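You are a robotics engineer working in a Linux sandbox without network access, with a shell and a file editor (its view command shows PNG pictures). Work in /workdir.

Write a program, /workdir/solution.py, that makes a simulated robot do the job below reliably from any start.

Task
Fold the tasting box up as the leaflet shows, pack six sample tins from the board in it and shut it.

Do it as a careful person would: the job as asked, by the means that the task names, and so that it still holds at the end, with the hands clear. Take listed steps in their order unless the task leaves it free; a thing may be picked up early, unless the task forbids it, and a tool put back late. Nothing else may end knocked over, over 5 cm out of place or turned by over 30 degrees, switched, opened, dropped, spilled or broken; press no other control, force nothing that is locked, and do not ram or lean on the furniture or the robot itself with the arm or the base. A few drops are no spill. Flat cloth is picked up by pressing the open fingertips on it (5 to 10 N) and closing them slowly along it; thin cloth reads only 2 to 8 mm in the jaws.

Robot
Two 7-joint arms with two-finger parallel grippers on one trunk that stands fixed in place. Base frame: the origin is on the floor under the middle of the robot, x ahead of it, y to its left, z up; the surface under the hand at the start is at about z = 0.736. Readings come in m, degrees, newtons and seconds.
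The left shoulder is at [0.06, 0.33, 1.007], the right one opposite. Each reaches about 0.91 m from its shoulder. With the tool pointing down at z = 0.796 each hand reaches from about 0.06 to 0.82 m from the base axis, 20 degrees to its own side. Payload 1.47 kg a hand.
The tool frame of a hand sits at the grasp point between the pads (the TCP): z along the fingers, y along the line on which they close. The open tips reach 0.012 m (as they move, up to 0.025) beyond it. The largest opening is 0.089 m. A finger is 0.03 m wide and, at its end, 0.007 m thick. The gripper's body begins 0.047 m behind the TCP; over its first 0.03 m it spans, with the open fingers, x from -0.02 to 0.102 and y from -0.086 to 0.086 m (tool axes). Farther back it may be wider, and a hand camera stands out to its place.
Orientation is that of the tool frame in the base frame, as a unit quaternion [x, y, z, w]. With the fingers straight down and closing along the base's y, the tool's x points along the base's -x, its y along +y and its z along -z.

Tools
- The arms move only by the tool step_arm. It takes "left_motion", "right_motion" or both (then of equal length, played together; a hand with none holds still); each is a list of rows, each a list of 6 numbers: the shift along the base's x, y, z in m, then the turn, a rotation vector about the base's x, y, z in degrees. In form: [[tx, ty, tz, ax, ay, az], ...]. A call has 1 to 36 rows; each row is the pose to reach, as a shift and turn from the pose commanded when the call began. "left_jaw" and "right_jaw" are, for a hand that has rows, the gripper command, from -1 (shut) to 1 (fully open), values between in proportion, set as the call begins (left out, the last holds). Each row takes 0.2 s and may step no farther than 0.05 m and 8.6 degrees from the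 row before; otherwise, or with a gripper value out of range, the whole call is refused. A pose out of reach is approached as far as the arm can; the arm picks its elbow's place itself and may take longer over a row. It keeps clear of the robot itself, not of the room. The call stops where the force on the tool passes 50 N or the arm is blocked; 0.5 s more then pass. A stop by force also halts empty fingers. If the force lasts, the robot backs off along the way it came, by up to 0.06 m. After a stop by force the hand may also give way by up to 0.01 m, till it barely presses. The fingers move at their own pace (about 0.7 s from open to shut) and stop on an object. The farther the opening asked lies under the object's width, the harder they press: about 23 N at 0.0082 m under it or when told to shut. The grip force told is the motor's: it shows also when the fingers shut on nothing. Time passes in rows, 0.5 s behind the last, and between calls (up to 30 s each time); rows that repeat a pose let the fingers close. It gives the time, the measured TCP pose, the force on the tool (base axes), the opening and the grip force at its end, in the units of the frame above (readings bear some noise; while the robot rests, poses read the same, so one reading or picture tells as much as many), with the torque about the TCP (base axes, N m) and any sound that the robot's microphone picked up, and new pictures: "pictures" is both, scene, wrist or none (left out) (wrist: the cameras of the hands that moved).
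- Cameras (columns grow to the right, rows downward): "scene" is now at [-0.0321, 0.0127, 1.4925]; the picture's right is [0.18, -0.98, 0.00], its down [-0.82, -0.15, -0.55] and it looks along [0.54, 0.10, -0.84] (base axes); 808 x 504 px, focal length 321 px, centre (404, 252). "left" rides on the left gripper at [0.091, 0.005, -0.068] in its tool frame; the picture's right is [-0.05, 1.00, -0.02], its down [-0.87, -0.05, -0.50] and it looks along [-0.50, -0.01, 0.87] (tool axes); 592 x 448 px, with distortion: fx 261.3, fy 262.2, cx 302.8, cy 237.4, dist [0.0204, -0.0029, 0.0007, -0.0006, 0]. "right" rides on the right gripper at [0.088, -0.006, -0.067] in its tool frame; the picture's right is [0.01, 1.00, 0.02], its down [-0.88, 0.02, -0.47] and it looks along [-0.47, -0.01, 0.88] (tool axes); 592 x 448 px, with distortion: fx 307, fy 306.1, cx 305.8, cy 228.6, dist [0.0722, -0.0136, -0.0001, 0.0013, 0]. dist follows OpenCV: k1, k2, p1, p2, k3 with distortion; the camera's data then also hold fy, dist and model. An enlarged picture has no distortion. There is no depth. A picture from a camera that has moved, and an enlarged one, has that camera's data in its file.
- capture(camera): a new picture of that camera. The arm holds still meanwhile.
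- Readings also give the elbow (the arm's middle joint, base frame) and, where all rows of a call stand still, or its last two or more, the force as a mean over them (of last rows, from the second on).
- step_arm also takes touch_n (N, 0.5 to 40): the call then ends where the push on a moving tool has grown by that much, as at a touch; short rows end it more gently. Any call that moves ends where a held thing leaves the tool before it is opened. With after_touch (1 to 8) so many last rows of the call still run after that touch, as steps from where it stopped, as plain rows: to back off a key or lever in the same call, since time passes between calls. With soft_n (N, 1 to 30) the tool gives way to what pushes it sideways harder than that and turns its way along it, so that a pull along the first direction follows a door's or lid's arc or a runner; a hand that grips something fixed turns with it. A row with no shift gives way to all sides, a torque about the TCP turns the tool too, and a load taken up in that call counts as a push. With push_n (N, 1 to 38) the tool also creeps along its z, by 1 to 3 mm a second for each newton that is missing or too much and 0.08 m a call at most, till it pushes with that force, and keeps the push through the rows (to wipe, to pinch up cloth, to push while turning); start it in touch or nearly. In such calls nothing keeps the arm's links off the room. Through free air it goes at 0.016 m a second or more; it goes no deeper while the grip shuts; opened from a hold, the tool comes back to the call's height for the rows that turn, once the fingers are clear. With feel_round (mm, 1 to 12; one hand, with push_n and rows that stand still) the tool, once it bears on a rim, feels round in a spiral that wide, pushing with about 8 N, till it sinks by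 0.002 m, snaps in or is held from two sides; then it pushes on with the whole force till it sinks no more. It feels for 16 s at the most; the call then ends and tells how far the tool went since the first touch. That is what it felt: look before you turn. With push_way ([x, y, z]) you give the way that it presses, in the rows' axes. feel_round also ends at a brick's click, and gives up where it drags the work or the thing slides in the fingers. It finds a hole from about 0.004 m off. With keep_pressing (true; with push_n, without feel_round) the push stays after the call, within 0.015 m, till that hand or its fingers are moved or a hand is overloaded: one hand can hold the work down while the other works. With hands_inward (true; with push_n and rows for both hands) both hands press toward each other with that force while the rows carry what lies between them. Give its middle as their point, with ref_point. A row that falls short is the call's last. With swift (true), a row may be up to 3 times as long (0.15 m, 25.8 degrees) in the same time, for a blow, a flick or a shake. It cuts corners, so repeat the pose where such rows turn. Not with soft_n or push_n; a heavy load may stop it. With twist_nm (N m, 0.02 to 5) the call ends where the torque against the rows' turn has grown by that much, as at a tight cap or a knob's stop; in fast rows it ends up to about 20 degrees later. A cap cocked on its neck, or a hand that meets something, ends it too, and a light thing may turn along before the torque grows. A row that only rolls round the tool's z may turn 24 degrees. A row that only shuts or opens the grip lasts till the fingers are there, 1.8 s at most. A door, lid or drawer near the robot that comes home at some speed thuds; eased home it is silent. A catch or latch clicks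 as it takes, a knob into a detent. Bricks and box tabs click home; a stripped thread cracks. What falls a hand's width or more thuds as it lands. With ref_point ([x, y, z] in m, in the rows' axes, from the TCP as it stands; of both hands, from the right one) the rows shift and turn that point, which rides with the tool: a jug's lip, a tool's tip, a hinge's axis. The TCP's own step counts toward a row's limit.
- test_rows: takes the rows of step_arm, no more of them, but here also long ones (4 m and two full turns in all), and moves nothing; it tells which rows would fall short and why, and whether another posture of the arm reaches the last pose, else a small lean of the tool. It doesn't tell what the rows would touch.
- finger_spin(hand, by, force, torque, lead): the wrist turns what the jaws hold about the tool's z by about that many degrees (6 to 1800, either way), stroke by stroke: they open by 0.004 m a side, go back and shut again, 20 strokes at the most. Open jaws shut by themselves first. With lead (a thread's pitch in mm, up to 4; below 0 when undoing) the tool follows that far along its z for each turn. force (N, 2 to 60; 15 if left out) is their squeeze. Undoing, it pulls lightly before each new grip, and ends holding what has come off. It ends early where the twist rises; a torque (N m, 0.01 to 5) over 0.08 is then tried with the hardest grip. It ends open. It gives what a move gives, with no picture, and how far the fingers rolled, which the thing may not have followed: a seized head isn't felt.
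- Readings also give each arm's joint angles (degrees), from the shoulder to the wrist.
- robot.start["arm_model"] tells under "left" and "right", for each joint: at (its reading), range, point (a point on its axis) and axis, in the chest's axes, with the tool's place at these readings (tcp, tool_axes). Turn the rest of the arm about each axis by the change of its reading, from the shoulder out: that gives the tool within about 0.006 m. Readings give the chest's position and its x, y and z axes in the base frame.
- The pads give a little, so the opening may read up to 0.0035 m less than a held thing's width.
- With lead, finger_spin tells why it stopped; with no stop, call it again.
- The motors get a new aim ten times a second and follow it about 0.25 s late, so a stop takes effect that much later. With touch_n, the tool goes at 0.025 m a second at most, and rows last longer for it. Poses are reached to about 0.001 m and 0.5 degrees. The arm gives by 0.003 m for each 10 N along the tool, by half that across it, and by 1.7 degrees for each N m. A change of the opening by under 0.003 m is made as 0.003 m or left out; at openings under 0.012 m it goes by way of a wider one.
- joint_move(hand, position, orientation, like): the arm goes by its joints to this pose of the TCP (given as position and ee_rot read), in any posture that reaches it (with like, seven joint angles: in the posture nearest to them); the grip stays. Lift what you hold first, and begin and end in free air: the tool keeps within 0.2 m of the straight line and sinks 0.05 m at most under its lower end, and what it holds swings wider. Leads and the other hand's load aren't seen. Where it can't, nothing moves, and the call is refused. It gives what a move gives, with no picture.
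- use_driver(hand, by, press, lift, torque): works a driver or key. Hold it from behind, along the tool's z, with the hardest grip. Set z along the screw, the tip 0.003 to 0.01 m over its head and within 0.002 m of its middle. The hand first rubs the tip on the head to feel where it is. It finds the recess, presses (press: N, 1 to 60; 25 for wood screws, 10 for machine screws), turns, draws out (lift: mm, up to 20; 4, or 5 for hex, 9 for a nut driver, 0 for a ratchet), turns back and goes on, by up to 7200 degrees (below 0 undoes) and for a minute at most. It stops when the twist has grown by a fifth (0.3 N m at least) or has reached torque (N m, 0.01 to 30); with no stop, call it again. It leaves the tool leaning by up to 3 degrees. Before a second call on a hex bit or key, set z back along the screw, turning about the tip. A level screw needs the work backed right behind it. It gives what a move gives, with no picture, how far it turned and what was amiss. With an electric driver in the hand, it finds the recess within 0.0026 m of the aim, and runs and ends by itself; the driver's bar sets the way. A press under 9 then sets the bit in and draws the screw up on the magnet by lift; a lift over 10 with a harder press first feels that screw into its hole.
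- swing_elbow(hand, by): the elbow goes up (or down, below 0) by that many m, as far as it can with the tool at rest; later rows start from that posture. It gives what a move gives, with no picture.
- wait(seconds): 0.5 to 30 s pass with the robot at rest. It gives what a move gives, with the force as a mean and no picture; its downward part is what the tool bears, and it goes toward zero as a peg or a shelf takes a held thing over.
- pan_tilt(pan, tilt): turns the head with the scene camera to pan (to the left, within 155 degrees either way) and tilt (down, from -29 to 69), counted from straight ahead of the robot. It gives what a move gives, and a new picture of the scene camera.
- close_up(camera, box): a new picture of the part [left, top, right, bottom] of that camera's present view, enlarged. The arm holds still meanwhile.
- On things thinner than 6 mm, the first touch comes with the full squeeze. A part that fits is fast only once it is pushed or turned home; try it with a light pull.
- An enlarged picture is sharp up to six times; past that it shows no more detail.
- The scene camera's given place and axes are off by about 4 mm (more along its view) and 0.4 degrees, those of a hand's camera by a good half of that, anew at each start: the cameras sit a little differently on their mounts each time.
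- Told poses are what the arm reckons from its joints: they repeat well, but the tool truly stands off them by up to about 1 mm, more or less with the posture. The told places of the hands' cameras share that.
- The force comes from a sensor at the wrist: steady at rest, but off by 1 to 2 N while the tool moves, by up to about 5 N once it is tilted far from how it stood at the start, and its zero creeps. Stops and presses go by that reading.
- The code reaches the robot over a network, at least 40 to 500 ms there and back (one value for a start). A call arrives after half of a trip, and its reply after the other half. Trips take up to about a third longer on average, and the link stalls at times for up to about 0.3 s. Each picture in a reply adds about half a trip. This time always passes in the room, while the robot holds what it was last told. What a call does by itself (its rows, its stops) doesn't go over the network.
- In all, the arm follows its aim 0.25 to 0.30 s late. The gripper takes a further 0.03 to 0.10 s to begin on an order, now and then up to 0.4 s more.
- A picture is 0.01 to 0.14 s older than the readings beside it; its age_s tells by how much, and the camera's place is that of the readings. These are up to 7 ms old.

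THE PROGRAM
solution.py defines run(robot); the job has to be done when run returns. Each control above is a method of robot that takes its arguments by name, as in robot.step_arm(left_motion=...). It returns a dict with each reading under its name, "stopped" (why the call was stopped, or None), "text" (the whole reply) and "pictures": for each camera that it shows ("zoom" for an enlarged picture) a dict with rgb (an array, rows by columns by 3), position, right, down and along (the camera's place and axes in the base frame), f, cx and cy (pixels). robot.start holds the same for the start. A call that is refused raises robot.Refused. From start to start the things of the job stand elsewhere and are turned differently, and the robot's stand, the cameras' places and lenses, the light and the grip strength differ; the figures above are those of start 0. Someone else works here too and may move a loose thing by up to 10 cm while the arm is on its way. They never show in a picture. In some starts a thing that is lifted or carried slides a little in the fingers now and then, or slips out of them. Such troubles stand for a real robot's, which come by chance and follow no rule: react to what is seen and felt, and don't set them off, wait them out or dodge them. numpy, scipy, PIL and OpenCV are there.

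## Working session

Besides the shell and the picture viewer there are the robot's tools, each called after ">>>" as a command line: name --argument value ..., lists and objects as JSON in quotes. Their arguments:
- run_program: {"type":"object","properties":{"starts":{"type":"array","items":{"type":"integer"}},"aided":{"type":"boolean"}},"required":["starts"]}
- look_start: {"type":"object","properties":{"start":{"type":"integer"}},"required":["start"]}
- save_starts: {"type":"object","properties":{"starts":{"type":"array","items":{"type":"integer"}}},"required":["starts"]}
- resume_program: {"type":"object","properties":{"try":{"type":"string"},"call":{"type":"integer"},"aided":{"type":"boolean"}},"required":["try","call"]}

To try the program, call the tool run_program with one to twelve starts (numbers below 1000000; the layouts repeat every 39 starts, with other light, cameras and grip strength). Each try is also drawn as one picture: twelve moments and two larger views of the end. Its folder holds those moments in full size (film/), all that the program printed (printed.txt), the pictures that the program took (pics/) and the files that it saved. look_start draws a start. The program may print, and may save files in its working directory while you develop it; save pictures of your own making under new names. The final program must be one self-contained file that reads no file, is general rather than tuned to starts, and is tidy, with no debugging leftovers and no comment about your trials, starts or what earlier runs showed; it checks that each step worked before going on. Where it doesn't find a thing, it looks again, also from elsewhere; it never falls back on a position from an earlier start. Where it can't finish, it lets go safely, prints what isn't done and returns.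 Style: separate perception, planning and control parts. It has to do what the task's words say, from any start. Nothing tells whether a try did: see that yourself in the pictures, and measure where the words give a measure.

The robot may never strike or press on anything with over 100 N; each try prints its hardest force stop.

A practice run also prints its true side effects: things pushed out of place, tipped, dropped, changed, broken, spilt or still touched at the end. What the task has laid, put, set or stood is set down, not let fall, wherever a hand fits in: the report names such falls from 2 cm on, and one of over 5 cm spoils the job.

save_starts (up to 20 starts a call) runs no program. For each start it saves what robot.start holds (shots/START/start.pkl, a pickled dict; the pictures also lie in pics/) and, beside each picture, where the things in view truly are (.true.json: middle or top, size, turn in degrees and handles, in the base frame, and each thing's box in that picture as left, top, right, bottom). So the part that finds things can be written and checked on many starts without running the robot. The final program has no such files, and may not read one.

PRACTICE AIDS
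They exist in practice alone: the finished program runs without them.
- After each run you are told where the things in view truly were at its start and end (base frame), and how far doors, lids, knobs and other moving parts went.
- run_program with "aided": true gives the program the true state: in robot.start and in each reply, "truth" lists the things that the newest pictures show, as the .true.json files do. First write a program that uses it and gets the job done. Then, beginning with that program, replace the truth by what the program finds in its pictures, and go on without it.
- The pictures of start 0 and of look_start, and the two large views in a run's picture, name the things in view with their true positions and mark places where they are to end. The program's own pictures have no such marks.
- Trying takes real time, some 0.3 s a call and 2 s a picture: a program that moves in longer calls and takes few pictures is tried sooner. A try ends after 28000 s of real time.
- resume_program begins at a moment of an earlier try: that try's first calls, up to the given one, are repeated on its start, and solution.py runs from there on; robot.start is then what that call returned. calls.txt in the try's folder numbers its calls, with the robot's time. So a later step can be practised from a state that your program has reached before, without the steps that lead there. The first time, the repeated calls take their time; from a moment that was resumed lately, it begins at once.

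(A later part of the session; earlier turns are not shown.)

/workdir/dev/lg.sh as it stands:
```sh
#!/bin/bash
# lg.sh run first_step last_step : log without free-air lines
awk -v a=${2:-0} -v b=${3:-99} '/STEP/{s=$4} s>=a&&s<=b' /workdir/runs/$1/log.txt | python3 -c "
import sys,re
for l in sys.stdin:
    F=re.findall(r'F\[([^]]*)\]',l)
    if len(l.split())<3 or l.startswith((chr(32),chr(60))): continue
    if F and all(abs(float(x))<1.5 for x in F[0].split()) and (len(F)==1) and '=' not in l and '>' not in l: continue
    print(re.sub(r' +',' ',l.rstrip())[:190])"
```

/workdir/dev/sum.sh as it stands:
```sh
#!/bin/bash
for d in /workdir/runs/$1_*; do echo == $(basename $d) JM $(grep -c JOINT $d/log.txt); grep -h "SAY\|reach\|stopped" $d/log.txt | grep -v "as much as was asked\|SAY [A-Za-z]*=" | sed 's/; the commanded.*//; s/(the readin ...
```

>>> run_program --starts '[70,72,0,8,9,10,12,13]' --aided true

```text
start 70: the program ran to its end; ended at 785 s after 459 calls; force stops 0; side effects: none; picture: runs/068_start70/film.png
truly, at the start (base frame, m): tasting box middle [0.554, 0.264, 0.746], turned -88.0 degrees; sample tin middle [0.504, 0.068, 0.764], turned 163.0 degrees; tasting box inside top [0.556, 0.264, 0.747], turned -88.0 degrees; sample tin middle [0.588, 0.015, 0.764], turned 140.0 degrees; sample tin middle [0.641, -0.058, 0.764], turned -13.0 degrees; sample tin middle [0.56, -0.052, 0.764], turned 152.0 degrees; sample tin middle [0.639, 0.018, 0.764], turned -82.0 degrees; sample tin middle [0.492, -0.001, 0.764], turned -28.0 degrees; tasting box inner wall middle [0.407, 0.259, 0.746], turned to 0.0 degrees (shut 90.0, open 0.0); tasting box wall top middle [0.434, 0.26, 0.746], turned to -0.0 degrees (shut 90.0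, open 0.0); tasting box front wall middle [0.461, 0.261, 0.746], turned to -0.0 degrees (shut 90.0, open 0.0); tasting box right front ear middle [0.463, 0.15, 0.746], turned to -0.0 degrees (shut 90.0, open 0.0); tasting box left front ear middle [0.455, 0.371, 0.746], turned to -0.0 degrees (shut 90.0, open 0.0); tasting box right side middle [0.558, 0.154, 0.746], turned to 0.0 degrees (shut 90.0, open 0.0); tasting box left side middle [0.55, 0.375, 0.746], turned to 0.0 degrees (shut 90.0, open 0.0); board middle [0.569, 0.003, 0.749], turned -98.0 degrees
truly, at the end (base frame, m): tasting box middle [0.465, 0.197, 0.746], turned -24.0 degrees; sample tin middle [0.523, 0.205, 0.757], turned 14.0 degrees; tasting box inside top [0.466, 0.199, 0.747], turned -24.0 degrees; sample tin middle [0.43, 0.244, 0.757], turned -47.0 degrees; sample tin middle [0.502, 0.156, 0.757], turned -101.0 degrees; sample tin middle [0.455, 0.177, 0.757], turned -32.0 degrees; burr spring middle [0.635, -0.313, 0.75], turned -53.0 degrees; ring burr middle [0.669, -0.366, 0.753], turned -84.0 degrees; cone burr middle [0.721, -0.425, 0.759], turned -104.0 degrees; copper hopper middle [0.806, -0.36, 0.762], turned -101.0 degrees; tasting box left back ear middle [0.438, 0.282, 0.77], turned to 89.4 degrees (shut 90.0, open 0.0); tasting box back wall middle [0.494, 0.261, 0.77], turned to 87.3 degrees (shut 90.0, open 0.0); napkin middle [0.508, 0.794, 0.763], its own corners [[0.509, 0.792, 0.745], [0.559, 0.716, 0.76], [0.578, 0.779, 0.745], [0.417, 0.898, 0.775]], 25% lying open; tasting box right back ear middle [0.547, 0.233, 0.77], turned to 89.4 degrees (shut 90.0, open 0.0); tasting box lid middle [0.468, 0.204, 0.794], turned to 92.4 degrees (shut 90.0, open 0.0); tasting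 box left lid wing middle [0.392, 0.235, 0.776], turned to 89.9 degrees (shut 90.0, open 0.0)
truly, parts that move: tasting box inner wall turns from 90 (shut) to 0 (open) degrees: 0 at the start, 0 to 109.3 on the way, 95.4 at the end; tasting box wall top turns from 90 (shut) to 0 (open) degrees: -0 at the start, -0.1 to 96.9 on the way, 83.6 at the end; tasting box front wall turns from 90 (shut) to 0 (open) degrees: -0 at the start, -0 to 90.6 on the way, 89.4 at the end; tasting box right front ear turns from 90 (shut) to 0 (open) degrees: -0 at the start, -73 to 92 on the way, 89.6 at the end; tasting box left front ear turns from 90 (shut) to 0 (open) degrees: -0 at the start, -70 to 91.6 on the way, 89.6 at the end; tasting box right side turns from 90 (shut) to 0 (open) degrees: 0 at the start, 0 to 159 on the way, 89.6 at the end; tasting box left side turns from 90 (shut) to 0 (open) degrees: 0 at the start, 0 to 158.4 on the way, 89.2 at the end; tasting box left back ear turns from 90 (shut) to 0 (open) degrees: 0 at the start, -70 to 90 on the way, 89.4 at the end
the flap slips off the finger; trying again
done
in=95 top=84 fw=89 Rfe=90 Lfe=90 Rs=90 Ls=89 Lbe=89 Lw=90 bw=87 Rbe=89 tuck=87 lid=92 Rw=89

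start 72: the program ran to its end; ended at 846 s after 449 calls; force stops 1, the hardest at 50 N; side effects: none; picture: runs/068_start72/film.png
truly, at the start (base frame, m): tasting box middle [0.583, 0.244, 0.736], turned -113.0 degrees; sample tin middle [0.551, -0.099, 0.754], turned 96.0 degrees; tasting box inside top [0.585, 0.243, 0.737], turned -113.0 degrees; sample tin middle [0.566, -0.036, 0.754], turned 150.0 degrees; sample tin middle [0.642, -0.058, 0.754], turned 88.0 degrees; sample tin middle [0.484, -0.127, 0.754], turned 58.0 degrees; sample tin middle [0.494, -0.01, 0.754], turned -120.0 degrees; sample tin middle [0.653, -0.141, 0.754], turned -1.0 degrees; tasting box front wall middle [0.497, 0.28, 0.736], turned to -0.0 degrees (shut 90.0, open 0.0); tasting box right front ear middle [0.453, 0.178, 0.736], turned to -0.0 degrees (shut 90.0, open 0.0); tasting box right side middle [0.541, 0.141, 0.736], turned to 0.0 degrees (shut 90.0, open 0.0); tasting box wall top middle [0.472, 0.29, 0.736], turned to -0.0 degrees (shut 90.0, open 0.0); tasting box inner wall middle [0.447, 0.301, 0.736], turned to -0.0 degrees (shut 90.0, open 0.0); tasting box back wall middle [0.669, 0.207, 0.736], turned to -0.0 degrees (shut 90.0, open 0.0); tasting box right back ear middle [0.626, 0.106, 0.736], turned to 0.0 degrees (shut 90.0, open 0.0); tasting box left front ear middle [0.539, 0.382, 0.736], turned to -0.0 degrees (shut 90.0, open 0.0)
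truly, at the end (base frame, m): tasting box middle [0.488, 0.148, 0.736], turned -24.0 degrees; sample tin middle [0.547, 0.153, 0.748], turned -99.0 degrees; tasting box inside top [0.489, 0.15, 0.737], turned -24.0 degrees; sample tin middle [0.453, 0.196, 0.748], turned 152.0 degrees; sample tin middle [0.499, 0.176, 0.748], turned 62.0 degrees; sample tin middle [0.43, 0.147, 0.748], turned 40.0 degrees; burr spring middle [0.591, -0.398, 0.741], turned -146.0 degrees; ring burr middle [0.496, -0.441, 0.743], turned -137.0 degrees; cone burr middle [0.591, -0.498, 0.748], turned -121.0 degrees; copper hopper middle [0.74, -0.454, 0.751], turned -49.0 degrees; napkin middle [0.68, 0.743, 0.753], its own corners [[0.679, 0.74, 0.735], [0.709, 0.654, 0.749], [0.743, 0.711, 0.735], [0.619, 0.867, 0.765]], 25% lying open; tasting box left back ear middle [0.46, 0.233, 0.76], turned to 89.4 degrees (shut 90.0, open 0.0); tasting box back wall middle [0.516, 0.212, 0.76], turned to 87.6 degrees (shut 90.0, open 0.0); board middle [0.57, -0.072, 0.739], turned -99.0 degrees; tasting box right back ear middle [0.569, 0.184, 0.76], turned to 89.4 degrees (shut 90.0, open 0.0)
truly, parts that move: tasting box front wall turns from 90 (shut) to 0 (open) degrees: -0 at the start, -0 to 90.6 on the way, 89.5 at the end; tasting box right front ear turns from 90 (shut) to 0 (open) degrees: -0 at the start, -73.4 to 92.1 on the way, 89.6 at the end; tasting box right side turns from 90 (shut) to 0 (open) degrees: 0 at the start, -0.1 to 159.3 on the way, 88.8 at the end; tasting box wall top turns from 90 (shut) to 0 (open) degrees: -0 at the start, -0.1 to 82.8 on the way, 78 at the end; tasting box inner wall turns from 90 (shut) to 0 (open) degrees: -0 at the start, -0 to 110.6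 on the way, 101 at the end; tasting box back wall turns from 90 (shut) to 0 (open) degrees: -0 at the start, -0.1 to 90.5 on the way, 87.6 at the end; tasting box right back ear turns from 90 (shut) to 0 (open) degrees: 0 at the start, -73.4 to 90 on the way, 89.4 at the end; tasting box left front ear turns from 90 (shut) to 0 (open) degrees: -0 at the start, -73.2 to 92.9 on the way, 89.6 at the end
the blank did not slide; trying again
done
fw=90 Rfe=90 Rs=89 top=78 in=101 bw=88 Rbe=89 Lfe=90 Ls=89 Lbe=89 Lw=90 lid=95 tuck=84 Rw=90

start 0: the program ran to its end; ended at 757 s after 437 calls; force stops 0; side effects: none; picture: runs/068_start0/film.png
truly, at the start (base frame, m): tasting box middle [0.488, 0.217, 0.738], turned -104.0 degrees; sample tin middle [0.476, -0.179, 0.757], turned -33.0 degrees; tasting box inside top [0.49, 0.217, 0.739], turned -104.0 degrees; sample tin middle [0.411, -0.06, 0.757], turned -138.0 degrees; sample tin middle [0.551, -0.178, 0.757], turned -73.0 degrees; sample tin middle [0.408, -0.14, 0.757], turned 45.0 degrees; sample tin middle [0.555, -0.107, 0.757], turned -127.0 degrees; sample tin middle [0.465, -0.077, 0.757], turned -89.0 degrees; tasting box right side middle [0.461, 0.11, 0.738], turned to 0.0 degrees (shut 90.0, open 0.0); board middle [0.478, -0.122, 0.741], turned -93.0 degrees; tasting box right front ear middle [0.369, 0.133, 0.738], turned to -0.0 degrees (shut 90.0, open 0.0); tasting box front wall middle [0.397, 0.24, 0.738], turned to -0.0 degrees (shut 90.0, open 0.0); tasting box wall top middle [0.371, 0.247, 0.738], turned to -0.0 degrees (shut 90.0, open 0.0); tasting box inner wall middle [0.345, 0.253, 0.738], turned to 0.0 degrees (shut 90.0, open 0.0); tasting box right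 back ear middle [0.551, 0.088, 0.738], turned to 0.0 degrees (shut 90.0, open 0.0); tasting box back wall middle [0.578, 0.195, 0.738], turned to -0.0 degrees (shut 90.0, open 0.0)
truly, at the end (base frame, m): tasting box middle [0.484, 0.131, 0.738], turned -5.0 degrees; sample tin middle [0.538, 0.156, 0.75], turned -147.0 degrees; tasting box inside top [0.484, 0.133, 0.739], turned -5.0 degrees; sample tin middle [0.436, 0.165, 0.75], turned -160.0 degrees; sample tin middle [0.485, 0.162, 0.75], turned -126.0 degrees; sample tin middle [0.533, 0.103, 0.75], turned 45.0 degrees; sample tin middle [0.431, 0.112, 0.75], turned -32.0 degrees; sample tin middle [0.483, 0.107, 0.75], turned -72.0 degrees; burr spring middle [0.631, -0.409, 0.742], turned -61.0 degrees; cone burr middle [0.684, -0.42, 0.75], turned -61.0 degrees; ring burr middle [0.593, -0.515, 0.746], turned -107.0 degrees; napkin middle [0.426, 0.717, 0.756], its own corners [[0.426, 0.715, 0.737], [0.477, 0.64, 0.752], [0.495, 0.703, 0.737], [0.334, 0.821, 0.767]], 25% lying open; copper hopper middle [0.767, -0.501, 0.755], turned -86.0 degrees; board middle [0.478, -0.122, 0.741], turned -93.0 degrees; tasting box back wall middle [0.49, 0.201, 0.762], turned to 87.4 degrees (shut 90.0, open 0.0); tasting box right back ear middle [0.549, 0.192, 0.762], turned to 89.4 degrees (shut 90.0, open 0.0)
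truly, parts that move: tasting box right side turns from 90 (shut) to 0 (open) degrees: 0 at the start, -0.1 to 159.7 on the way, 89.6 at the end; tasting box right front ear turns from 90 (shut) to 0 (open) degrees: -0 at the start, -74.5 to 91.9 on the way, 89.6 at the end; tasting box front wall turns from 90 (shut) to 0 (open) degrees: -0 at the start, -0 to 90.6 on the way, 89.4 at the end; tasting box wall top turns from 90 (shut) to 0 (open) degrees: -0 at the start, -0.1 to 97.4 on the way, 85 at the end; tasting box inner wall turns from 90 (shut) to 0 (open) degrees: 0 at the start, 0 to 108.9 on the way, 94.1 at the end; tasting box right back ear turns from 90 (shut) to 0 (open) degrees: 0 at the start, -74.5 to 90 on the way, 89.4 at the end; tasting box back wall turns from 90 (shut) to 0 (open) degrees: -0 at the start, -0.1 to 90.5 on the way, 87.4 at the end; tasting box left side turns from 90 (shut) to 0 (open) degrees: 0 at the start, 0 to 160 on the way, 89.7 at the end
done
Rs=90 Rfe=90 fw=89 top=85 in=94 Rbe=89 bw=87 Ls=90 Lfe=90 Lbe=89 Lw=91 lid=93 tuck=87 Rw=92

start 8: the program ran to its end; ended at 636 s after 363 calls; force stops 0; side effects: none; picture: runs/068_start8/film.png
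truly, at the start (base frame, m): tasting box middle [0.48, -0.009, 0.75], turned 9.0 degrees; sample tin middle [0.322, -0.336, 0.769], turned 135.0 degrees; tasting box inside top [0.48, -0.007, 0.751], turned 9.0 degrees; sample tin middle [0.472, -0.382, 0.769], turned 75.0 degrees; sample tin middle [0.479, -0.255, 0.769], turned 154.0 degrees; sample tin middle [0.32, -0.264, 0.769], turned -92.0 degrees; sample tin middle [0.413, -0.25, 0.769], turned -128.0 degrees; sample tin middle [0.379, -0.347, 0.769], turned -43.0 degrees; tasting box right side middle [0.59, 0.008, 0.75], turned to 0.0 degrees (shut 90.0, open 0.0); tasting box back wall middle [0.466, 0.084, 0.75], turned to -0.0 degrees (shut 90.0, open 0.0); tasting box front wall middle [0.494, -0.101, 0.75], turned to -0.0 degrees (shut 90.0, open 0.0); tasting box right back ear middle [0.576, 0.1, 0.75], turned to 0.0 degrees (shut 90.0, open 0.0); tasting box wall top middle [0.498, -0.128, 0.75], turned to -0.0 degrees (shut 90.0, open 0.0); tasting box right front ear middle [0.604, -0.086, 0.75], turned to -0.0 degrees (shut 90.0, open 0.0); tasting box left side middle [0.371, -0.025, 0.75], turned to 0.0 degrees (shut 90.0, open 0.0); tasting box inner wall middle [0.502, -0.154, 0.75], turned to 0.0 degrees (shut 90.0, open 0.0)
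truly, at the end (base frame, m): tasting box middle [0.476, -0.013, 0.75], turned 8.0 degrees; sample tin middle [0.524, 0.022, 0.763], turned 157.0 degrees; tasting box inside top [0.475, -0.011, 0.751], turned 8.0 degrees; sample tin middle [0.423, 0.007, 0.763], turned -114.0 degrees; sample tin middle [0.472, 0.015, 0.763], turned -80.0 degrees; sample tin middle [0.53, -0.031, 0.763], turned -49.0 degrees; sample tin middle [0.431, -0.047, 0.763], turned 147.0 degrees; sample tin middle [0.479, -0.038, 0.763], turned 88.0 degrees; napkin middle [0.501, 0.525, 0.767], its own corners [[0.5, 0.523, 0.749], [0.534, 0.438, 0.764], [0.565, 0.496, 0.749], [0.434, 0.646, 0.779]], 25% lying open; board middle [0.401, -0.305, 0.753], turned -100.0 degrees; tasting box wall top middle [0.485, -0.078, 0.798], turned to 84.6 degrees (shut 90.0, open 0.0); tasting box front wall middle [0.486, -0.081, 0.774], turned to 89.4 degrees (shut 90.0, open 0.0); tasting box right front ear middle [0.542, -0.07, 0.774], turned to 89.6 degrees (shut 90.0, open 0.0); tasting box inner wall middle [0.485, -0.074, 0.775], turned to 94.5 degrees (shut 90.0, open 0.0); tasting box lid flap middle [0.484, -0.07, 0.779], turned to 87.3 degrees (shut 90.0, open 0.0); box leaflet middle [0.817, -0.115, 0.881], turned -106.0 degrees
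truly, parts that move: tasting box right side turns from 90 (shut) to 0 (open) degrees: 0 at the start, 0 to 160.1 on the way, 89.2 at the end; tasting box back wall turns from 90 (shut) to 0 (open) degrees: -0 at the start, -0.1 to 90.5 on the way, 87.3 at the end; tasting box front wall turns from 90 (shut) to 0 (open) degrees: -0 at the start, -0 to 90.6 on the way, 89.4 at the end; tasting box right back ear turns from 90 (shut) to 0 (open) degrees: 0 at the start, -75.7 to 90 on the way, 89.4 at the end; tasting box wall top turns from 90 (shut) to 0 (open) degrees: -0 at the start, -0 to 96.8 on the way, 84.6 at the end; tasting box right front ear turns from 90 (shut) to 0 (open) degrees: -0 at the start, -75.8 to 92.8 on the way, 89.6 at the end; tasting box left side turns from 90 (shut) to 0 (open) degrees: 0 at the start, 0 to 159.7 on the way, 90 at the end; tasting box inner wall turns from 90 (shut) to 0 (open) degrees: 0 at the start, 0 to 109.1 on the way, 94.5 at the end
done
Rs=89 bw=87 fw=89 Rbe=89 top=85 Rfe=90 Ls=90 in=94 tuck=87 Rw=92 Lbe=89 lid=92 Lw=92 Lfe=90

start 9: the program ran to its end; ended at 637 s after 398 calls; force stops 0; side effects: none; picture: runs/068_start9/film.png
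truly, at the start (base frame, m): tasting box middle [0.517, 0.327, 0.733], turned -7.0 degrees; sample tin middle [0.549, 0.047, 0.753], turned 26.0 degrees; tasting box inside top [0.517, 0.328, 0.735], turned -7.0 degrees; sample tin middle [0.389, 0.023, 0.753], turned -173.0 degrees; sample tin middle [0.478, 0.022, 0.753], turned -175.0 degrees; sample tin middle [0.396, -0.061, 0.753], turned 10.0 degrees; sample tin middle [0.493, -0.044, 0.753], turned -140.0 degrees; sample tin middle [0.566, -0.055, 0.753], turned -145.0 degrees; tasting box left front ear middle [0.395, 0.246, 0.733], turned to -0.0 degrees (shut 90.0, open 0.0); tasting box front wall middle [0.505, 0.234, 0.733], turned to -0.0 degrees (shut 90.0, open 0.0); tasting box wall top middle [0.501, 0.207, 0.733], turned to -0.0 degrees (shut 90.0, open 0.0); tasting box left side middle [0.407, 0.341, 0.733], turned to 0.0 degrees (shut 90.0, open 0.0); tasting box inner wall middle [0.498, 0.18, 0.733], turned to 0.0 degrees (shut 90.0, open 0.0); tasting box left back ear middle [0.419, 0.433, 0.733], turned to 0.0 degrees (shut 90.0, open 0.0); board middle [0.478, -0.02, 0.737], turned -77.0 degrees; tasting box right front ear middle [0.614, 0.218, 0.733], turned to -0.0 degrees (shut 90.0, open 0.0)
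truly, at the end (base frame, m): tasting box middle [0.42, 0.184, 0.733], turned -10.0 degrees; sample tin middle [0.477, 0.204, 0.746], turned -178.0 degrees; tasting box inside top [0.421, 0.185, 0.735], turned -10.0 degrees; sample tin middle [0.375, 0.222, 0.746], turned -169.0 degrees; sample tin middle [0.424, 0.215, 0.746], turned 21.0 degrees; sample tin middle [0.466, 0.151, 0.746], turned -145.0 degrees; sample tin middle [0.367, 0.167, 0.746], turned 5.0 degrees; sample tin middle [0.416, 0.16, 0.746], turned -150.0 degrees; cone burr middle [0.579, -0.39, 0.746], turned -78.0 degrees; ring burr middle [0.533, -0.443, 0.741], turned -57.0 degrees; burr spring middle [0.577, -0.288, 0.738], turned -37.0 degrees; copper hopper middle [0.734, -0.404, 0.75], turned -37.0 degrees; tasting box right back ear middle [0.49, 0.239, 0.758], turned to 89.4 degrees (shut 90.0, open 0.0); tasting box back wall middle [0.432, 0.253, 0.758], turned to 87.3 degrees (shut 90.0, open 0.0); napkin middle [0.425, 0.8, 0.751], its own corners [[0.425, 0.797, 0.733], [0.474, 0.72, 0.747], [0.494, 0.784, 0.733], [0.337, 0.906, 0.763]], 25% lying open; tasting box left back ear middle [0.373, 0.259, 0.758], turned to 89.4 degrees (shut 90.0, open 0.0)
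truly, parts that move: tasting box left front ear turns from 90 (shut) to 0 (open) degrees: -0 at the start, -76.1 to 90.1 on the way, 89.6 at the end; tasting box front wall turns from 90 (shut) to 0 (open) degrees: -0 at the start, -0 to 90.6 on the way, 89.4 at the end; tasting box wall top turns from 90 (shut) to 0 (open) degrees: -0 at the start, -0.1 to 96.7 on the way, 83.9 at the end; tasting box left side turns from 90 (shut) to 0 (open) degrees: 0 at the start, 0 to 160.2 on the way, 89.4 at the end; tasting box inner wall turns from 90 (shut) to 0 (open) degrees: 0 at the start, 0 to 109.7 on the way, 95.2 at the end; tasting box left back ear turns from 90 (shut) to 0 (open) degrees: 0 at the start, -76.1 to 90 on the way, 89.4 at the end; tasting box right front ear turns from 90 (shut) to 0 (open) degrees: -0 at the start, -76.3 to 93.1 on the way, 89.6 at the end; tasting box lid turns from 90 (shut) to 0 (open) degrees: 0 at the start, 0 to 92.5 on the way, 92.2 at the end
done
Lfe=90 fw=89 top=84 Ls=89 in=95 Lbe=89 Rfe=90 lid=92 tuck=87 Lw=91 bw=87 Rw=91 Rbe=89 Rs=89

start 10: the program ran to its end; ended at 728 s after 401 calls; force stops 1, the hardest at 50 N; side effects: none; picture: runs/068_start10/film.png
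truly, at the start (base frame, m): tasting box middle [0.497, 0.179, 0.734], turned -108.0 degrees; sample tin middle [0.463, -0.13, 0.754], turned 47.0 degrees; tasting box inside top [0.499, 0.179, 0.736], turned -108.0 degrees; sample tin middle [0.628, -0.164, 0.754], turned -14.0 degrees; sample tin middle [0.617, -0.083, 0.754], turned -22.0 degrees; sample tin middle [0.531, -0.125, 0.754], turned -87.0 degrees; sample tin middle [0.578, -0.17, 0.754], turned 75.0 degrees; sample tin middle [0.496, -0.196, 0.754], turned 78.0 degrees; board middle [0.56, -0.157, 0.738], turned -72.0 degrees; tasting box right front ear middle [0.372, 0.105, 0.734], turned to -0.0 degrees (shut 90.0, open 0.0); tasting box wall top middle [0.382, 0.218, 0.734], turned to -0.0 degrees (shut 90.0, open 0.0); tasting box front wall middle [0.408, 0.209, 0.734], turned to -0.0 degrees (shut 90.0, open 0.0); tasting box inner wall middle [0.357, 0.226, 0.734], turned to 0.0 degrees (shut 90.0, open 0.0); tasting box right side middle [0.462, 0.074, 0.734], turned to 0.0 degrees (shut 90.0, open 0.0); tasting box right back ear middle [0.55, 0.045, 0.734], turned to 0.0 degrees (shut 90.0, open 0.0); burr spring middle [0.679, -0.436, 0.739], turned -55.0 degrees
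truly, at the end (base frame, m): tasting box middle [0.48, 0.146, 0.734], turned -12.0 degrees; sample tin middle [0.536, 0.163, 0.746], turned -30.0 degrees; tasting box inside top [0.48, 0.147, 0.736], turned -12.0 degrees; sample tin middle [0.436, 0.184, 0.746], turned 31.0 degrees; sample tin middle [0.486, 0.174, 0.746], turned -93.0 degrees; sample tin middle [0.525, 0.11, 0.746], turned 28.0 degrees; sample tin middle [0.425, 0.132, 0.746], turned 71.0 degrees; sample tin middle [0.475, 0.122, 0.746], turned -20.0 degrees; burr spring middle [0.679, -0.436, 0.739], turned -55.0 degrees; ring burr middle [0.671, -0.518, 0.742], turned -117.0 degrees; napkin middle [0.386, 0.648, 0.752], its own corners [[0.386, 0.646, 0.733], [0.447, 0.578, 0.748], [0.457, 0.643, 0.733], [0.281, 0.738, 0.763]], 25% lying open; cone burr middle [0.769, -0.465, 0.746], turned -73.0 degrees; board middle [0.56, -0.157, 0.738], turned -72.0 degrees; copper hopper middle [0.863, -0.407, 0.752], turned -104.0 degrees; tasting box back wall middle [0.495, 0.214, 0.758], turned to 87.3 degrees (shut 90.0, open 0.0); tasting box left back ear middle [0.435, 0.223, 0.758], turned to 89.4 degrees (shut 90.0, open 0.0)
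truly, parts that move: tasting box right front ear turns from 90 (shut) to 0 (open) degrees: -0 at the start, -74.8 to 93 on the way, 89.6 at the end; tasting box wall top turns from 90 (shut) to 0 (open) degrees: -0 at the start, -0.1 to 96.3 on the way, 85.9 at the end; tasting box front wall turns from 90 (shut) to 0 (open) degrees: -0 at the start, -0 to 90.7 on the way, 89.4 at the end; tasting box inner wall turns from 90 (shut) to 0 (open) degrees: 0 at the start, 0 to 109 on the way, 93.2 at the end; tasting box right side turns from 90 (shut) to 0 (open) degrees: 0 at the start, 0 to 159.7 on the way, 89.7 at the end; tasting box right back ear turns from 90 (shut) to 0 (open) degrees: 0 at the start, -74.8 to 90 on the way, 89.4 at the end; tasting box left front ear turns from 90 (shut) to 0 (open) degrees: -0 at the start, -75.4 to 93.3 on the way, 89.6 at the end; tasting box left side turns from 90 (shut) to 0 (open) degrees: 0 at the start, 0 to 160 on the way, 89.4 at the end
the blank did not slide; trying again
done
Rfe=90 top=86 fw=89 in=93 Rs=90 Rbe=89 Lfe=90 Ls=89 Rw=92 bw=87 Lw=92 lid=92 Lbe=89 tuck=87

start 12: the program ran to its end; ended at 281 s after 163 calls; force stops 4, the hardest at 87 N; side effects: taster is still touched; picture: runs/068_start12/film.png
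truly, at the start (base frame, m): tasting box middle [0.536, 0.142, 0.744], turned 18.0 degrees; sample tin middle [0.498, -0.084, 0.762], turned -177.0 degrees; tasting box inside top [0.535, 0.144, 0.745], turned 18.0 degrees; sample tin middle [0.559, -0.081, 0.762], turned 153.0 degrees; sample tin middle [0.511, -0.171, 0.762], turned 170.0 degrees; sample tin middle [0.595, -0.128, 0.762], turned -71.0 degrees; sample tin middle [0.443, -0.167, 0.762], turned 57.0 degrees; sample tin middle [0.419, -0.079, 0.762], turned 17.0 degrees; burr spring middle [0.506, -0.389, 0.748], turned -66.0 degrees; ring burr middle [0.493, -0.484, 0.751], turned -130.0 degrees; board middle [0.508, -0.115, 0.747], turned -90.0 degrees; cone burr middle [0.598, -0.517, 0.757], turned -58.0 degrees; tasting box left back ear middle [0.402, 0.196, 0.744], turned to 0.0 degrees (shut 90.0, open 0.0); tasting box left side middle [0.43, 0.108, 0.744], turned to -0.0 degrees (shut 90.0, open 0.0); tasting box left lid wing middle [0.384, 0.287, 0.744], turned to 0.0 degrees (shut 90.0, open 0.0); tasting box left front ear middle [0.459, 0.018, 0.744], turned to -0.0 degrees (shut 90.0, open 0.0)
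truly, at the end (base frame, m): tasting box middle [0.491, 0.189, 0.744], turned -4.0 degrees; sample tin middle [0.498, -0.084, 0.762], turned -177.0 degrees; tasting box inside top [0.491, 0.191, 0.745], turned -4.0 degrees; sample tin middle [0.559, -0.081, 0.762], turned 153.0 degrees; sample tin middle [0.511, -0.171, 0.762], turned 170.0 degrees; sample tin middle [0.595, -0.128, 0.762], turned -71.0 degrees; sample tin middle [0.443, -0.167, 0.762], turned 57.0 degrees; sample tin middle [0.419, -0.079, 0.762], turned 17.0 degrees; tasting box left side middle [0.382, 0.197, 0.752], turned to 20.1 degrees (shut 90.0, open 0.0); tasting box front wall middle [0.484, 0.096, 0.744], turned to 0.1 degrees (shut 90.0, open 0.0); tasting box right side middle [0.602, 0.181, 0.744], turned to 0.1 degrees (shut 90.0, open 0.0); tasting box left back ear middle [0.389, 0.29, 0.752], turned to 0.0 degrees (shut 90.0, open 0.0); tasting box right front ear middle [0.594, 0.087, 0.744], turned to 0.1 degrees (shut 90.0, open 0.0); tasting box wall top middle [0.482, 0.069, 0.744], turned to -0.1 degrees (shut 90.0, open 0.0); tasting box left front ear middle [0.375, 0.103, 0.752], turned to 0.0 degrees (shut 90.0, open 0.0); tasting box inner wall middle [0.48, 0.042, 0.744], turned to 0.1 degrees (shut 90.0, open 0.0)
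truly, parts that move: tasting box left back ear turns from 90 (shut) to 0 (open) degrees: 0 at the start, 0 to 0 on the way, 0 at the end; tasting box left side turns from 90 (shut) to 0 (open) degrees: -0 at the start, -0 to 34.2 on the way, 20.1 at the end; tasting box left lid wing turns from 90 (shut) to 0 (open) degrees: 0 at the start, 0 to 0.1 on the way, 0.1 at the end; tasting box left front ear turns from 90 (shut) to 0 (open) degrees: -0 at the start, -0 to -0 on the way, 0 at the end; tasting box lid flap turns from 90 (shut) to 0 (open) degrees: 0 at the start, 0 to 0 on the way, -0 at the end; tasting box right lid wing turns from 90 (shut) to 0 (open) degrees: 0 at the start, 0 to 0 on the way, 0 at the end; tasting box lid turns from 90 (shut) to 0 (open) degrees: -0 at the start, -0 to -0 on the way, 0 at the end; tasting box front wall turns from 90 (shut) to 0 (open) degrees: -0 at the start, -0 to 0.1 on the way, 0.1 at the end
the left hand was stopped: stopped in row 9 (left hand): the force on the tool passed its limit at 82 N (the readings are from after the stop); the commanded pose is now the measured one; trying again
the left hand was stopped: stopped in row 10 (left hand): the force on the tool passed its limit at 87 N (the readings are from after the stop); the commanded pose is now the measured one; trying again
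the left hand was stopped: stopped in row 10 (left hand): the force on the tool passed its limit at 71 N (the readings are from after the stop); the commanded pose is now the measured one; trying again
FAIL 3 Failure('the left hand was stopped: stopped in row 10 (left hand): the force on the tool passed its limit at 81 N (the readings are from after the stop); the commanded pose is now the measured one')
Lbe=0 Ls=16 Lw=0 Lfe=0 tuck=-0 Rw=0 lid=0 fw=0 bw=0 Rs=0 top=-0 Rfe=0 in=0 Rbe=0

start 13: the program ran to its end; ended at 673 s after 396 calls; force stops 0; side effects: none; picture: runs/068_start13/film.png
truly, at the start (base frame, m): tasting box middle [0.436, 0.176, 0.751], turned -83.0 degrees; sample tin middle [0.509, -0.175, 0.77], turned -141.0 degrees; tasting box inside top [0.438, 0.176, 0.752], turned -83.0 degrees; sample tin middle [0.432, -0.082, 0.77], turned -55.0 degrees; sample tin middle [0.381, -0.142, 0.77], turned -37.0 degrees; sample tin middle [0.522, -0.061, 0.77], turned -97.0 degrees; sample tin middle [0.383, -0.072, 0.77], turned -166.0 degrees; sample tin middle [0.435, -0.175, 0.77], turned -123.0 degrees; tasting box right side middle [0.449, 0.066, 0.751], turned to 0.0 degrees (shut 90.0, open 0.0); tasting box back wall middle [0.529, 0.187, 0.751], turned to -0.0 degrees (shut 90.0, open 0.0); tasting box front wall middle [0.344, 0.165, 0.751], turned to -0.0 degrees (shut 90.0, open 0.0); tasting box right back ear middle [0.541, 0.077, 0.751], turned to 0.0 degrees (shut 90.0, open 0.0); tasting box right front ear middle [0.355, 0.055, 0.751], turned to -0.0 degrees (shut 90.0, open 0.0); tasting box wall top middle [0.317, 0.162, 0.751], turned to -0.0 degrees (shut 90.0, open 0.0); tasting box left side middle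 [0.424, 0.286, 0.751], turned to 0.0 degrees (shut 90.0, open 0.0); tasting box inner wall middle [0.29, 0.159, 0.751], turned to -0.0 degrees (shut 90.0, open 0.0)
truly, at the end (base frame, m): tasting box middle [0.484, 0.127, 0.751], turned -4.0 degrees; sample tin middle [0.538, 0.153, 0.763], turned -96.0 degrees; tasting box inside top [0.484, 0.128, 0.752], turned -4.0 degrees; sample tin middle [0.436, 0.161, 0.763], turned -74.0 degrees; sample tin middle [0.486, 0.157, 0.763], turned -165.0 degrees; sample tin middle [0.533, 0.098, 0.763], turned -35.0 degrees; sample tin middle [0.431, 0.105, 0.763], turned -140.0 degrees; sample tin middle [0.483, 0.101, 0.763], turned -122.0 degrees; burr spring middle [0.508, -0.444, 0.755], turned -66.0 degrees; cone burr middle [0.618, -0.522, 0.764], turned -95.0 degrees; napkin middle [0.422, 0.669, 0.768], its own corners [[0.422, 0.667, 0.75], [0.471, 0.589, 0.765], [0.491, 0.653, 0.75], [0.335, 0.776, 0.78]], 25% lying open; ring burr middle [0.54, -0.57, 0.759], turned -72.0 degrees; copper hopper middle [0.701, -0.564, 0.768], turned -28.0 degrees; board middle [0.449, -0.117, 0.754], turned -88.0 degrees; tasting box back wall middle [0.489, 0.197, 0.775], turned to 87.3 degrees (shut 90.0, open 0.0); tasting box right back ear middle [0.549, 0.188, 0.775], turned to 89.4 degrees (shut 90.0, open 0.0)
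truly, parts that move: tasting box right side turns from 90 (shut) to 0 (open) degrees: 0 at the start, 0 to 159.6 on the way, 89.4 at the end; tasting box back wall turns from 90 (shut) to 0 (open) degrees: -0 at the start, -0.1 to 90.5 on the way, 87.3 at the end; tasting box front wall turns from 90 (shut) to 0 (open) degrees: -0 at the start, -0 to 90.7 on the way, 89.4 at the end; tasting box right back ear turns from 90 (shut) to 0 (open) degrees: 0 at the start, -74.2 to 90 on the way, 89.4 at the end; tasting box right front ear turns from 90 (shut) to 0 (open) degrees: -0 at the start, -74.2 to 93.4 on the way, 89.6 at the end; tasting box wall top turns from 90 (shut) to 0 (open) degrees: -0 at the start, -0.1 to 96.9 on the way, 86.7 at the end; tasting box left side turns from 90 (shut) to 0 (open) degrees: 0 at the start, 0 to 159.8 on the way, 89.5 at the end; tasting box inner wall turns from 90 (shut) to 0 (open) degrees: -0 at the start, -0 to 109 on the way, 92.5 at the end
done
Rs=89 bw=87 fw=89 Rbe=89 Rfe=90 top=87 Ls=90 in=92 Lbe=89 Lw=91 Lfe=90 tuck=87 lid=92 Rw=91
```

```bash
cd /workdir && dev/sum.sh 068 | cut -c1-200; dev/lg.sh 068_start12 0 3 | cut -c1-170 | head -90
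```

```text
== 068_start0 JM 2
436 756s SAY done 
== 068_start10 JM 1
29 49s L[-71.7 168.1 3.6] F[-0.9 -0.8 2.0] g0 R[101.4 -123.2 4.3] F[0.7 0.4 -0.4] g0 > stopped in row 6 (right hand): the force on the tool passed its limit at 50 N 
29 49s SAY the blank did not slide; trying again 
400 727s SAY done 
== 068_start12 JM 1
95 160s L[11.1 114.1 6.8] F[-1.5 -0.0 2.0] g34 R[-19.3 -43.2 5.9] F[-1.6 2.1 3.8] g0 > stopped in row 9 (left hand): the force on the tool passed its limit at 82 N 
95 160s SAY the left hand was stopped: stopped in row 9 (left hand): the force on the tool passed its limit at 82 N 
112 193s L[9.6 113.4 6.3] F[-1.2 1.3 3.2] g34 R[-18.8 -45.4 5.9] F[-1.3 0.9 2.9] g0 > stopped in row 10 (left hand): the force on the tool passed its limit at 87 N 
112 193s SAY the left hand was stopped: stopped in row 10 (left hand): the force on the tool passed its limit at 87 N 
145 249s L[9.9 114.3 6.5] F[-0.4 6.3 11.2] g36 > stopped in row 10 (left hand): the force on the tool passed its limit at 71 N 
145 249s SAY the left hand was stopped: stopped in row 10 (left hand): the force on the tool passed its limit at 71 N 
162 280s L[8.1 113.2 5.6] F[-0.5 9.8 19.2] g39 R[-19.7 -45.9 5.8] F[-1.7 0.4 3.5] g0 > stopped in row 10 (left hand): the force on the tool passed its limit at 81 N 
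 raise Failure(f"the {arm.name} hand was stopped: {stopped}")
<run_path>.Failure: the left hand was stopped: stopped in row 10 (left hand): the force on the tool passed its limit at 81 N 
162 280s SAY FAIL 3 Failure('the left hand was stopped: stopped in row 10 (left hand): the force on the tool passed its limit at 81 N 
== 068_start13 JM 1
383 646s L[38.6 -0.2 45.1] F[0.9 -0.4 0.6] g70 R[-79.2 0.4 63.2] F[0.1 -0.7 0.3] g0 > stopped in row 4 (left hand): the held thing left the tool
395 672s SAY done 
== 068_start70 JM 1
270 465s SAY the flap slips off the finger; trying again 
458 784s SAY done 
== 068_start72 JM 0
27 50s L[6.4 211.1 6.9] F[0.1 1.1 -0.2] g0 R[34.2 -127.8 5.7] F[0.2 -0.3 0.3] g0 > stopped in row 3 (right hand): the force on the tool passed its limit at 50 N 
27 50s SAY the blank did not slide; trying again 
437 820s L[38.2 -1.1 35.8] F[0.4 -0.7 2.0] g70 > stopped in row 5 (left hand): the held thing left the tool
448 845s SAY done 
== 068_start8 JM 1
362 635s SAY done 
== 068_start9 JM 2
397 636s SAY done 
0 0s STEP 0 feel_table
3 9s JOINT MOVE right [-11.4, 6.4, 6.1, 96.5, -0.6, 77.0, -5.1]
6 11s fit [534.8 133.2 107.6] q1.00 err[-1.2 -8.8 -4.0 -0.4]
8 15s fit [534.2 134.0 107.5] q0.99 err[-1.8 -8.0 -4.0 -0.5]
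10 20s R[6.2 -13.2 9.9] F[0.6 0.2 0.2] g0 > stopped in row 2 (right hand): the force on the tool changed by as much as was asked; the commanded pose now lies on the row's
11 22s R[6.6 -13.5 9.6] F[-1.1 1.5 6.4] g0
12 22s fit [535.0 135.0 107.5] q1.00 err[-1.0 -8.0 -4.0 -0.5]
12 22s STEP 1 calibrate
17 28s fit [534.9 133.7 107.6] q1.00 err[-1.1 -9.3 -3.0 -0.4]
20 34s fit [534.8 133.8 107.6] q0.99 err[-1.2 -9.2 -3.0 -0.4]
21 37s L[261.0 14.2 9.6] F[-0.1 0.1 -0.1] g0 R[-134.0 -13.4 13.8] F[0.1 -0.3 0.1] g0
22 38s L[261.0 13.8 6.4] F[1.5 5.4 14.6] g0 R[-134.3 -13.9 7.9] F[-0.2 1.4 5.3] g0
23 40s L[260.9 13.7 6.4] F[1.5 4.9 14.0] g0 R[-134.4 -14.3 7.7] F[-1.3 5.4 10.8] g0
24 41s L[296.2 -5.7 6.1] F[-4.5 3.2 13.6] g0 R[-95.6 -34.4 8.2] F[-4.2 2.1 9.7] g0
25 43s L[310.7 -57.5 6.2] F[0.2 6.3 15.9] g0 R[-73.9 7.8 8.1] F[-0.7 -4.5 8.9] g0
26 45s L[305.1 -80.5 6.5] F[3.4 5.5 15.1] g0 R[-56.5 66.3 6.9] F[-2.7 -5.5 12.8] g0
27 46s L[303.8 -80.8 6.6] F[4.1 2.7 13.1] g0 R[-55.0 74.2 6.8] F[-1.3 -5.7 12.0] g0
35 57s fit [508.6 179.4 86.5] q1.00 err[-1.4 -8.6 -3.0 -0.5]
51 84s fit [508.5 179.4 86.5] q1.00 err[-1.5 -8.6 -3.0 -0.5]
51 84s calib err[-0.9 -1.4 -3.0 -0.7] [-3.7 0.9 8.0 2.0 -1.9 0.9] [1.6 -2.0 1.3 3.8 -0.3 1.5] [2.4 -0.1 3.9 0.1 1.4 0.1]
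51 84s STEP 2 make_room
57 92s fit [509.2 186.6 86.4] q1.00 err[-0.8 -1.4 -3.0 -0.6]
60 98s fit [509.3 186.7 86.4] q1.00 err[-0.7 -1.3 -3.0 -0.6]
61 101s L[262.9 -14.5 10.3] F[-0.3 -0.1 0.1] g0 R[-128.2 -9.8 11.7] F[0.3 0.2 0.1] g0
62 102s L[263.0 -14.9 7.1] F[-1.9 5.2 13.6] g0 R[-127.8 -10.1 7.1] F[-2.7 2.6 8.0] g0
63 104s L[263.0 -15.0 7.1] F[-1.8 4.8 13.5] g0 R[-127.7 -10.2 7.0] F[-3.5 3.5 10.0] g0
64 105s L[261.8 -0.2 7.2] F[1.1 -4.8 11.1] g0 R[-128.8 15.1 6.8] F[-0.6 -4.1 10.0] g0
65 106s L[261.0 6.1 7.1] F[2.3 -4.2 10.4] g0 R[-129.9 19.9 6.8] F[-1.3 -3.3 10.2] g0
73 116s fit [484.6 186.5 85.3] q1.00 err[-0.4 -1.5 -3.0 -0.7]
73 116s STEP 3 fold_side 1
76 122s fit [484.7 186.5 85.3] q1.00 err[-0.3 -1.5 -3.0 -0.7]
78 128s R[-17.8 -44.9 4.7] F[-4.6 4.8 30.7] g0
79 128s fit [486.2 188.1 85.5] q1.00 err[-0.8 -1.9 -3.0 -0.5]
81 132s fit [486.3 187.8 85.4] q1.00 err[-0.7 -2.2 -3.0 -0.6]
83 137s L[12.0 109.4 5.4] F[0.8 4.0 12.5] g60
84 140s L[13.3 102.9 7.5] F[0.3 8.4 0.2] g60 Ls=3
85 142s L[12.5 84.9 30.5] F[-0.4 -0.2 -0.2] g58 R[-18.7 -47.6 5.0] F[-4.4 2.2 33.7] g0 Ls=4
88 144s fit [492.1 188.2 85.1] q1.00 err[0.1 -1.8 -3.0 0.1]
90 149s L[12.1 110.2 5.7] F[0.8 3.0 9.5] g59
91 151s L[11.9 104.0 7.6] F[-1.5 8.6 0.1] g60 Ls=6
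92 154s L[13.1 93.7 28.9] F[1.4 15.3 5.6] g62 Ls=34
93 156s L[11.8 99.7 52.3] F[-0.6 0.0 -0.2] g58 Ls=27
94 156s fit [493.3 188.9 84.6] q1.00 err[-0.7 -2.1 -3.0 -0.4]
95 160s L[11.1 114.1 6.8] F[-1.5 -0.0 2.0] g34 R[-19.3 -43.2 5.9] F[-1.6 2.1 3.8] g0 > stopped in row 9 (left hand): the force on the tool passed its limit at 82 N (the r
95 160s SAY the left hand was stopped: stopped in row 9 (left hand): the force on the tool passed its limit at 82 N (the readings are from after the stop); the commanded 
103 173s fit [494.3 189.7 84.4] q1.00 err[-0.7 -1.3 -3.0 -0.6]
106 180s fit [494.6 189.7 84.5] q1.00 err[-0.4 -1.3 -3.0 -0.5]
108 185s R[-17.1 -45.4 4.5] F[-5.6 5.3 30.0] g0
109 185s fit [496.2 191.5 84.6] q1.00 err[-0.8 -1.5 -3.0 -0.4]
111 189s fit [496.4 191.3 84.6] q1.00 err[-0.6 -1.7 -3.0 -0.4]
112 193s L[9.6 113.4 6.3] F[-1.2 1.3 3.2] g34 R[-18.8 -45.4 5.9] F[-1.3 0.9 2.9] g0 > stopped in row 10 (left hand): the force on the tool passed its limit at 87 N (the r
112 193s SAY the left hand was stopped: stopped in row 10 (left hand): the force on the tool passed its limit at 87 N (the readings are from after the stop); the commande
113 194s L[10.5 113.7 103.9] F[-0.3 -0.1 0.3] g38 Ls=20
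120 206s fit [499.2 191.2 84.2] q1.00 err[-0.8 -1.8 -3.0 -0.8]
123 213s fit [499.2 191.3 84.3] q1.00 err[-0.8 -1.7 -3.0 -0.7]
124 216s L[262.6 -14.1 10.2] F[-0.3 -0.1 0.0] g0 R[-126.8 -8.8 12.3] F[0.2 0.3 0.1] g0
125 218s L[263.1 -15.1 7.4] F[-1.7 3.9 13.2] g0 R[-126.6 -8.9 6.8] F[-3.0 2.8 8.4] g0
126 219s L[263.1 -15.1 7.3] F[-2.0 4.6 15.2] g0 R[-126.5 -8.8 6.7] F[-3.8 3.4 10.4] g0
127 220s L[258.2 0.0 7.1] F[2.3 -4.0 9.2] g0 R[-130.8 1.3 6.8] F[0.4 -3.5 9.2] g0
128 221s L[256.1 4.5 7.0] F[2.2 -4.0 9.8] g0 R[-133.0 4.6 6.8] F[1.8 -2.6 8.5] g0
136 231s fit [482.4 185.4 84.8] q1.00 err[-0.6 -1.6 -3.0 -0.2]
139 237s fit [482.5 185.5 84.9] q1.00 err[-0.5 -1.5 -3.0 -0.1]
141 242s R[-17.7 -46.9 4.9] F[-5.5 5.8 31.4] g0
142 242s fit [484.2 187.1 85.0] q1.00 err[-0.8 -1.9 -3.0 0.0]
144 246s fit [484.3 186.8 85.1] q1.00 err[-0.7 -2.2 -3.0 0.1]
145 249s L[9.9 114.3 6.5] F[-0.4 6.3 11.2] g36 > stopped in row 10 (left hand): the force on the tool passed its limit at 71 N (the readings are from after the stop); the
145 249s SAY the left hand was stopped: stopped in row 10 (left hand): the force on the tool passed its limit at 71 N (the readings are from after the stop); the commande
146 250s L[11.8 114.6 103.6] F[0.1 -0.1 0.0] g38 R[-19.2 -47.1 5.9] F[-0.6 0.4 3.8] g0 Ls=20
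153 261s fit [485.8 186.9 85.2] q1.00 err[-1.2 -2.1 -3.0 0.2]
156 268s fit [486.0 186.9 85.2] q1.00 err[-1.0 -2.1 -3.0 0.2]
158 274s R[-17.2 -45.5 4.7] F[-5.4 5.3 30.8] g0
159 274s fit [487.6 189.0 85.4] q1.00 err[-0.4 -2.0 -3.0 -0.6]
161 277s fit [487.6 188.7 85.4] q1.00 err[-0.4 -2.3 -3.0 -0.6]
162 280s L[8.1 113.2 5.6] F[-0.5 9.8 19.2] g39 R[-19.7 -45.9 5.8] F[-1.7 0.4 3.5] g0 > stopped in row 10 (left hand): the force on the tool passed its limit at 81 N (the 
162 280s FAIL Traceback (most recent call last):
162 280s SAY FAIL 3 Failure('the left hand was stopped: stopped in row 10 (left hand): the force on the tool passed its limit at 81 N (the readings are from after the sto
162 280s END
162 280s SAY Lbe=0 Ls=16 Lw=0 Lfe=0 tuck=-0 Rw=0 lid=0 fw=0 bw=0 Rs=0 top=-0 Rfe=0 in=0 Rbe=0
```

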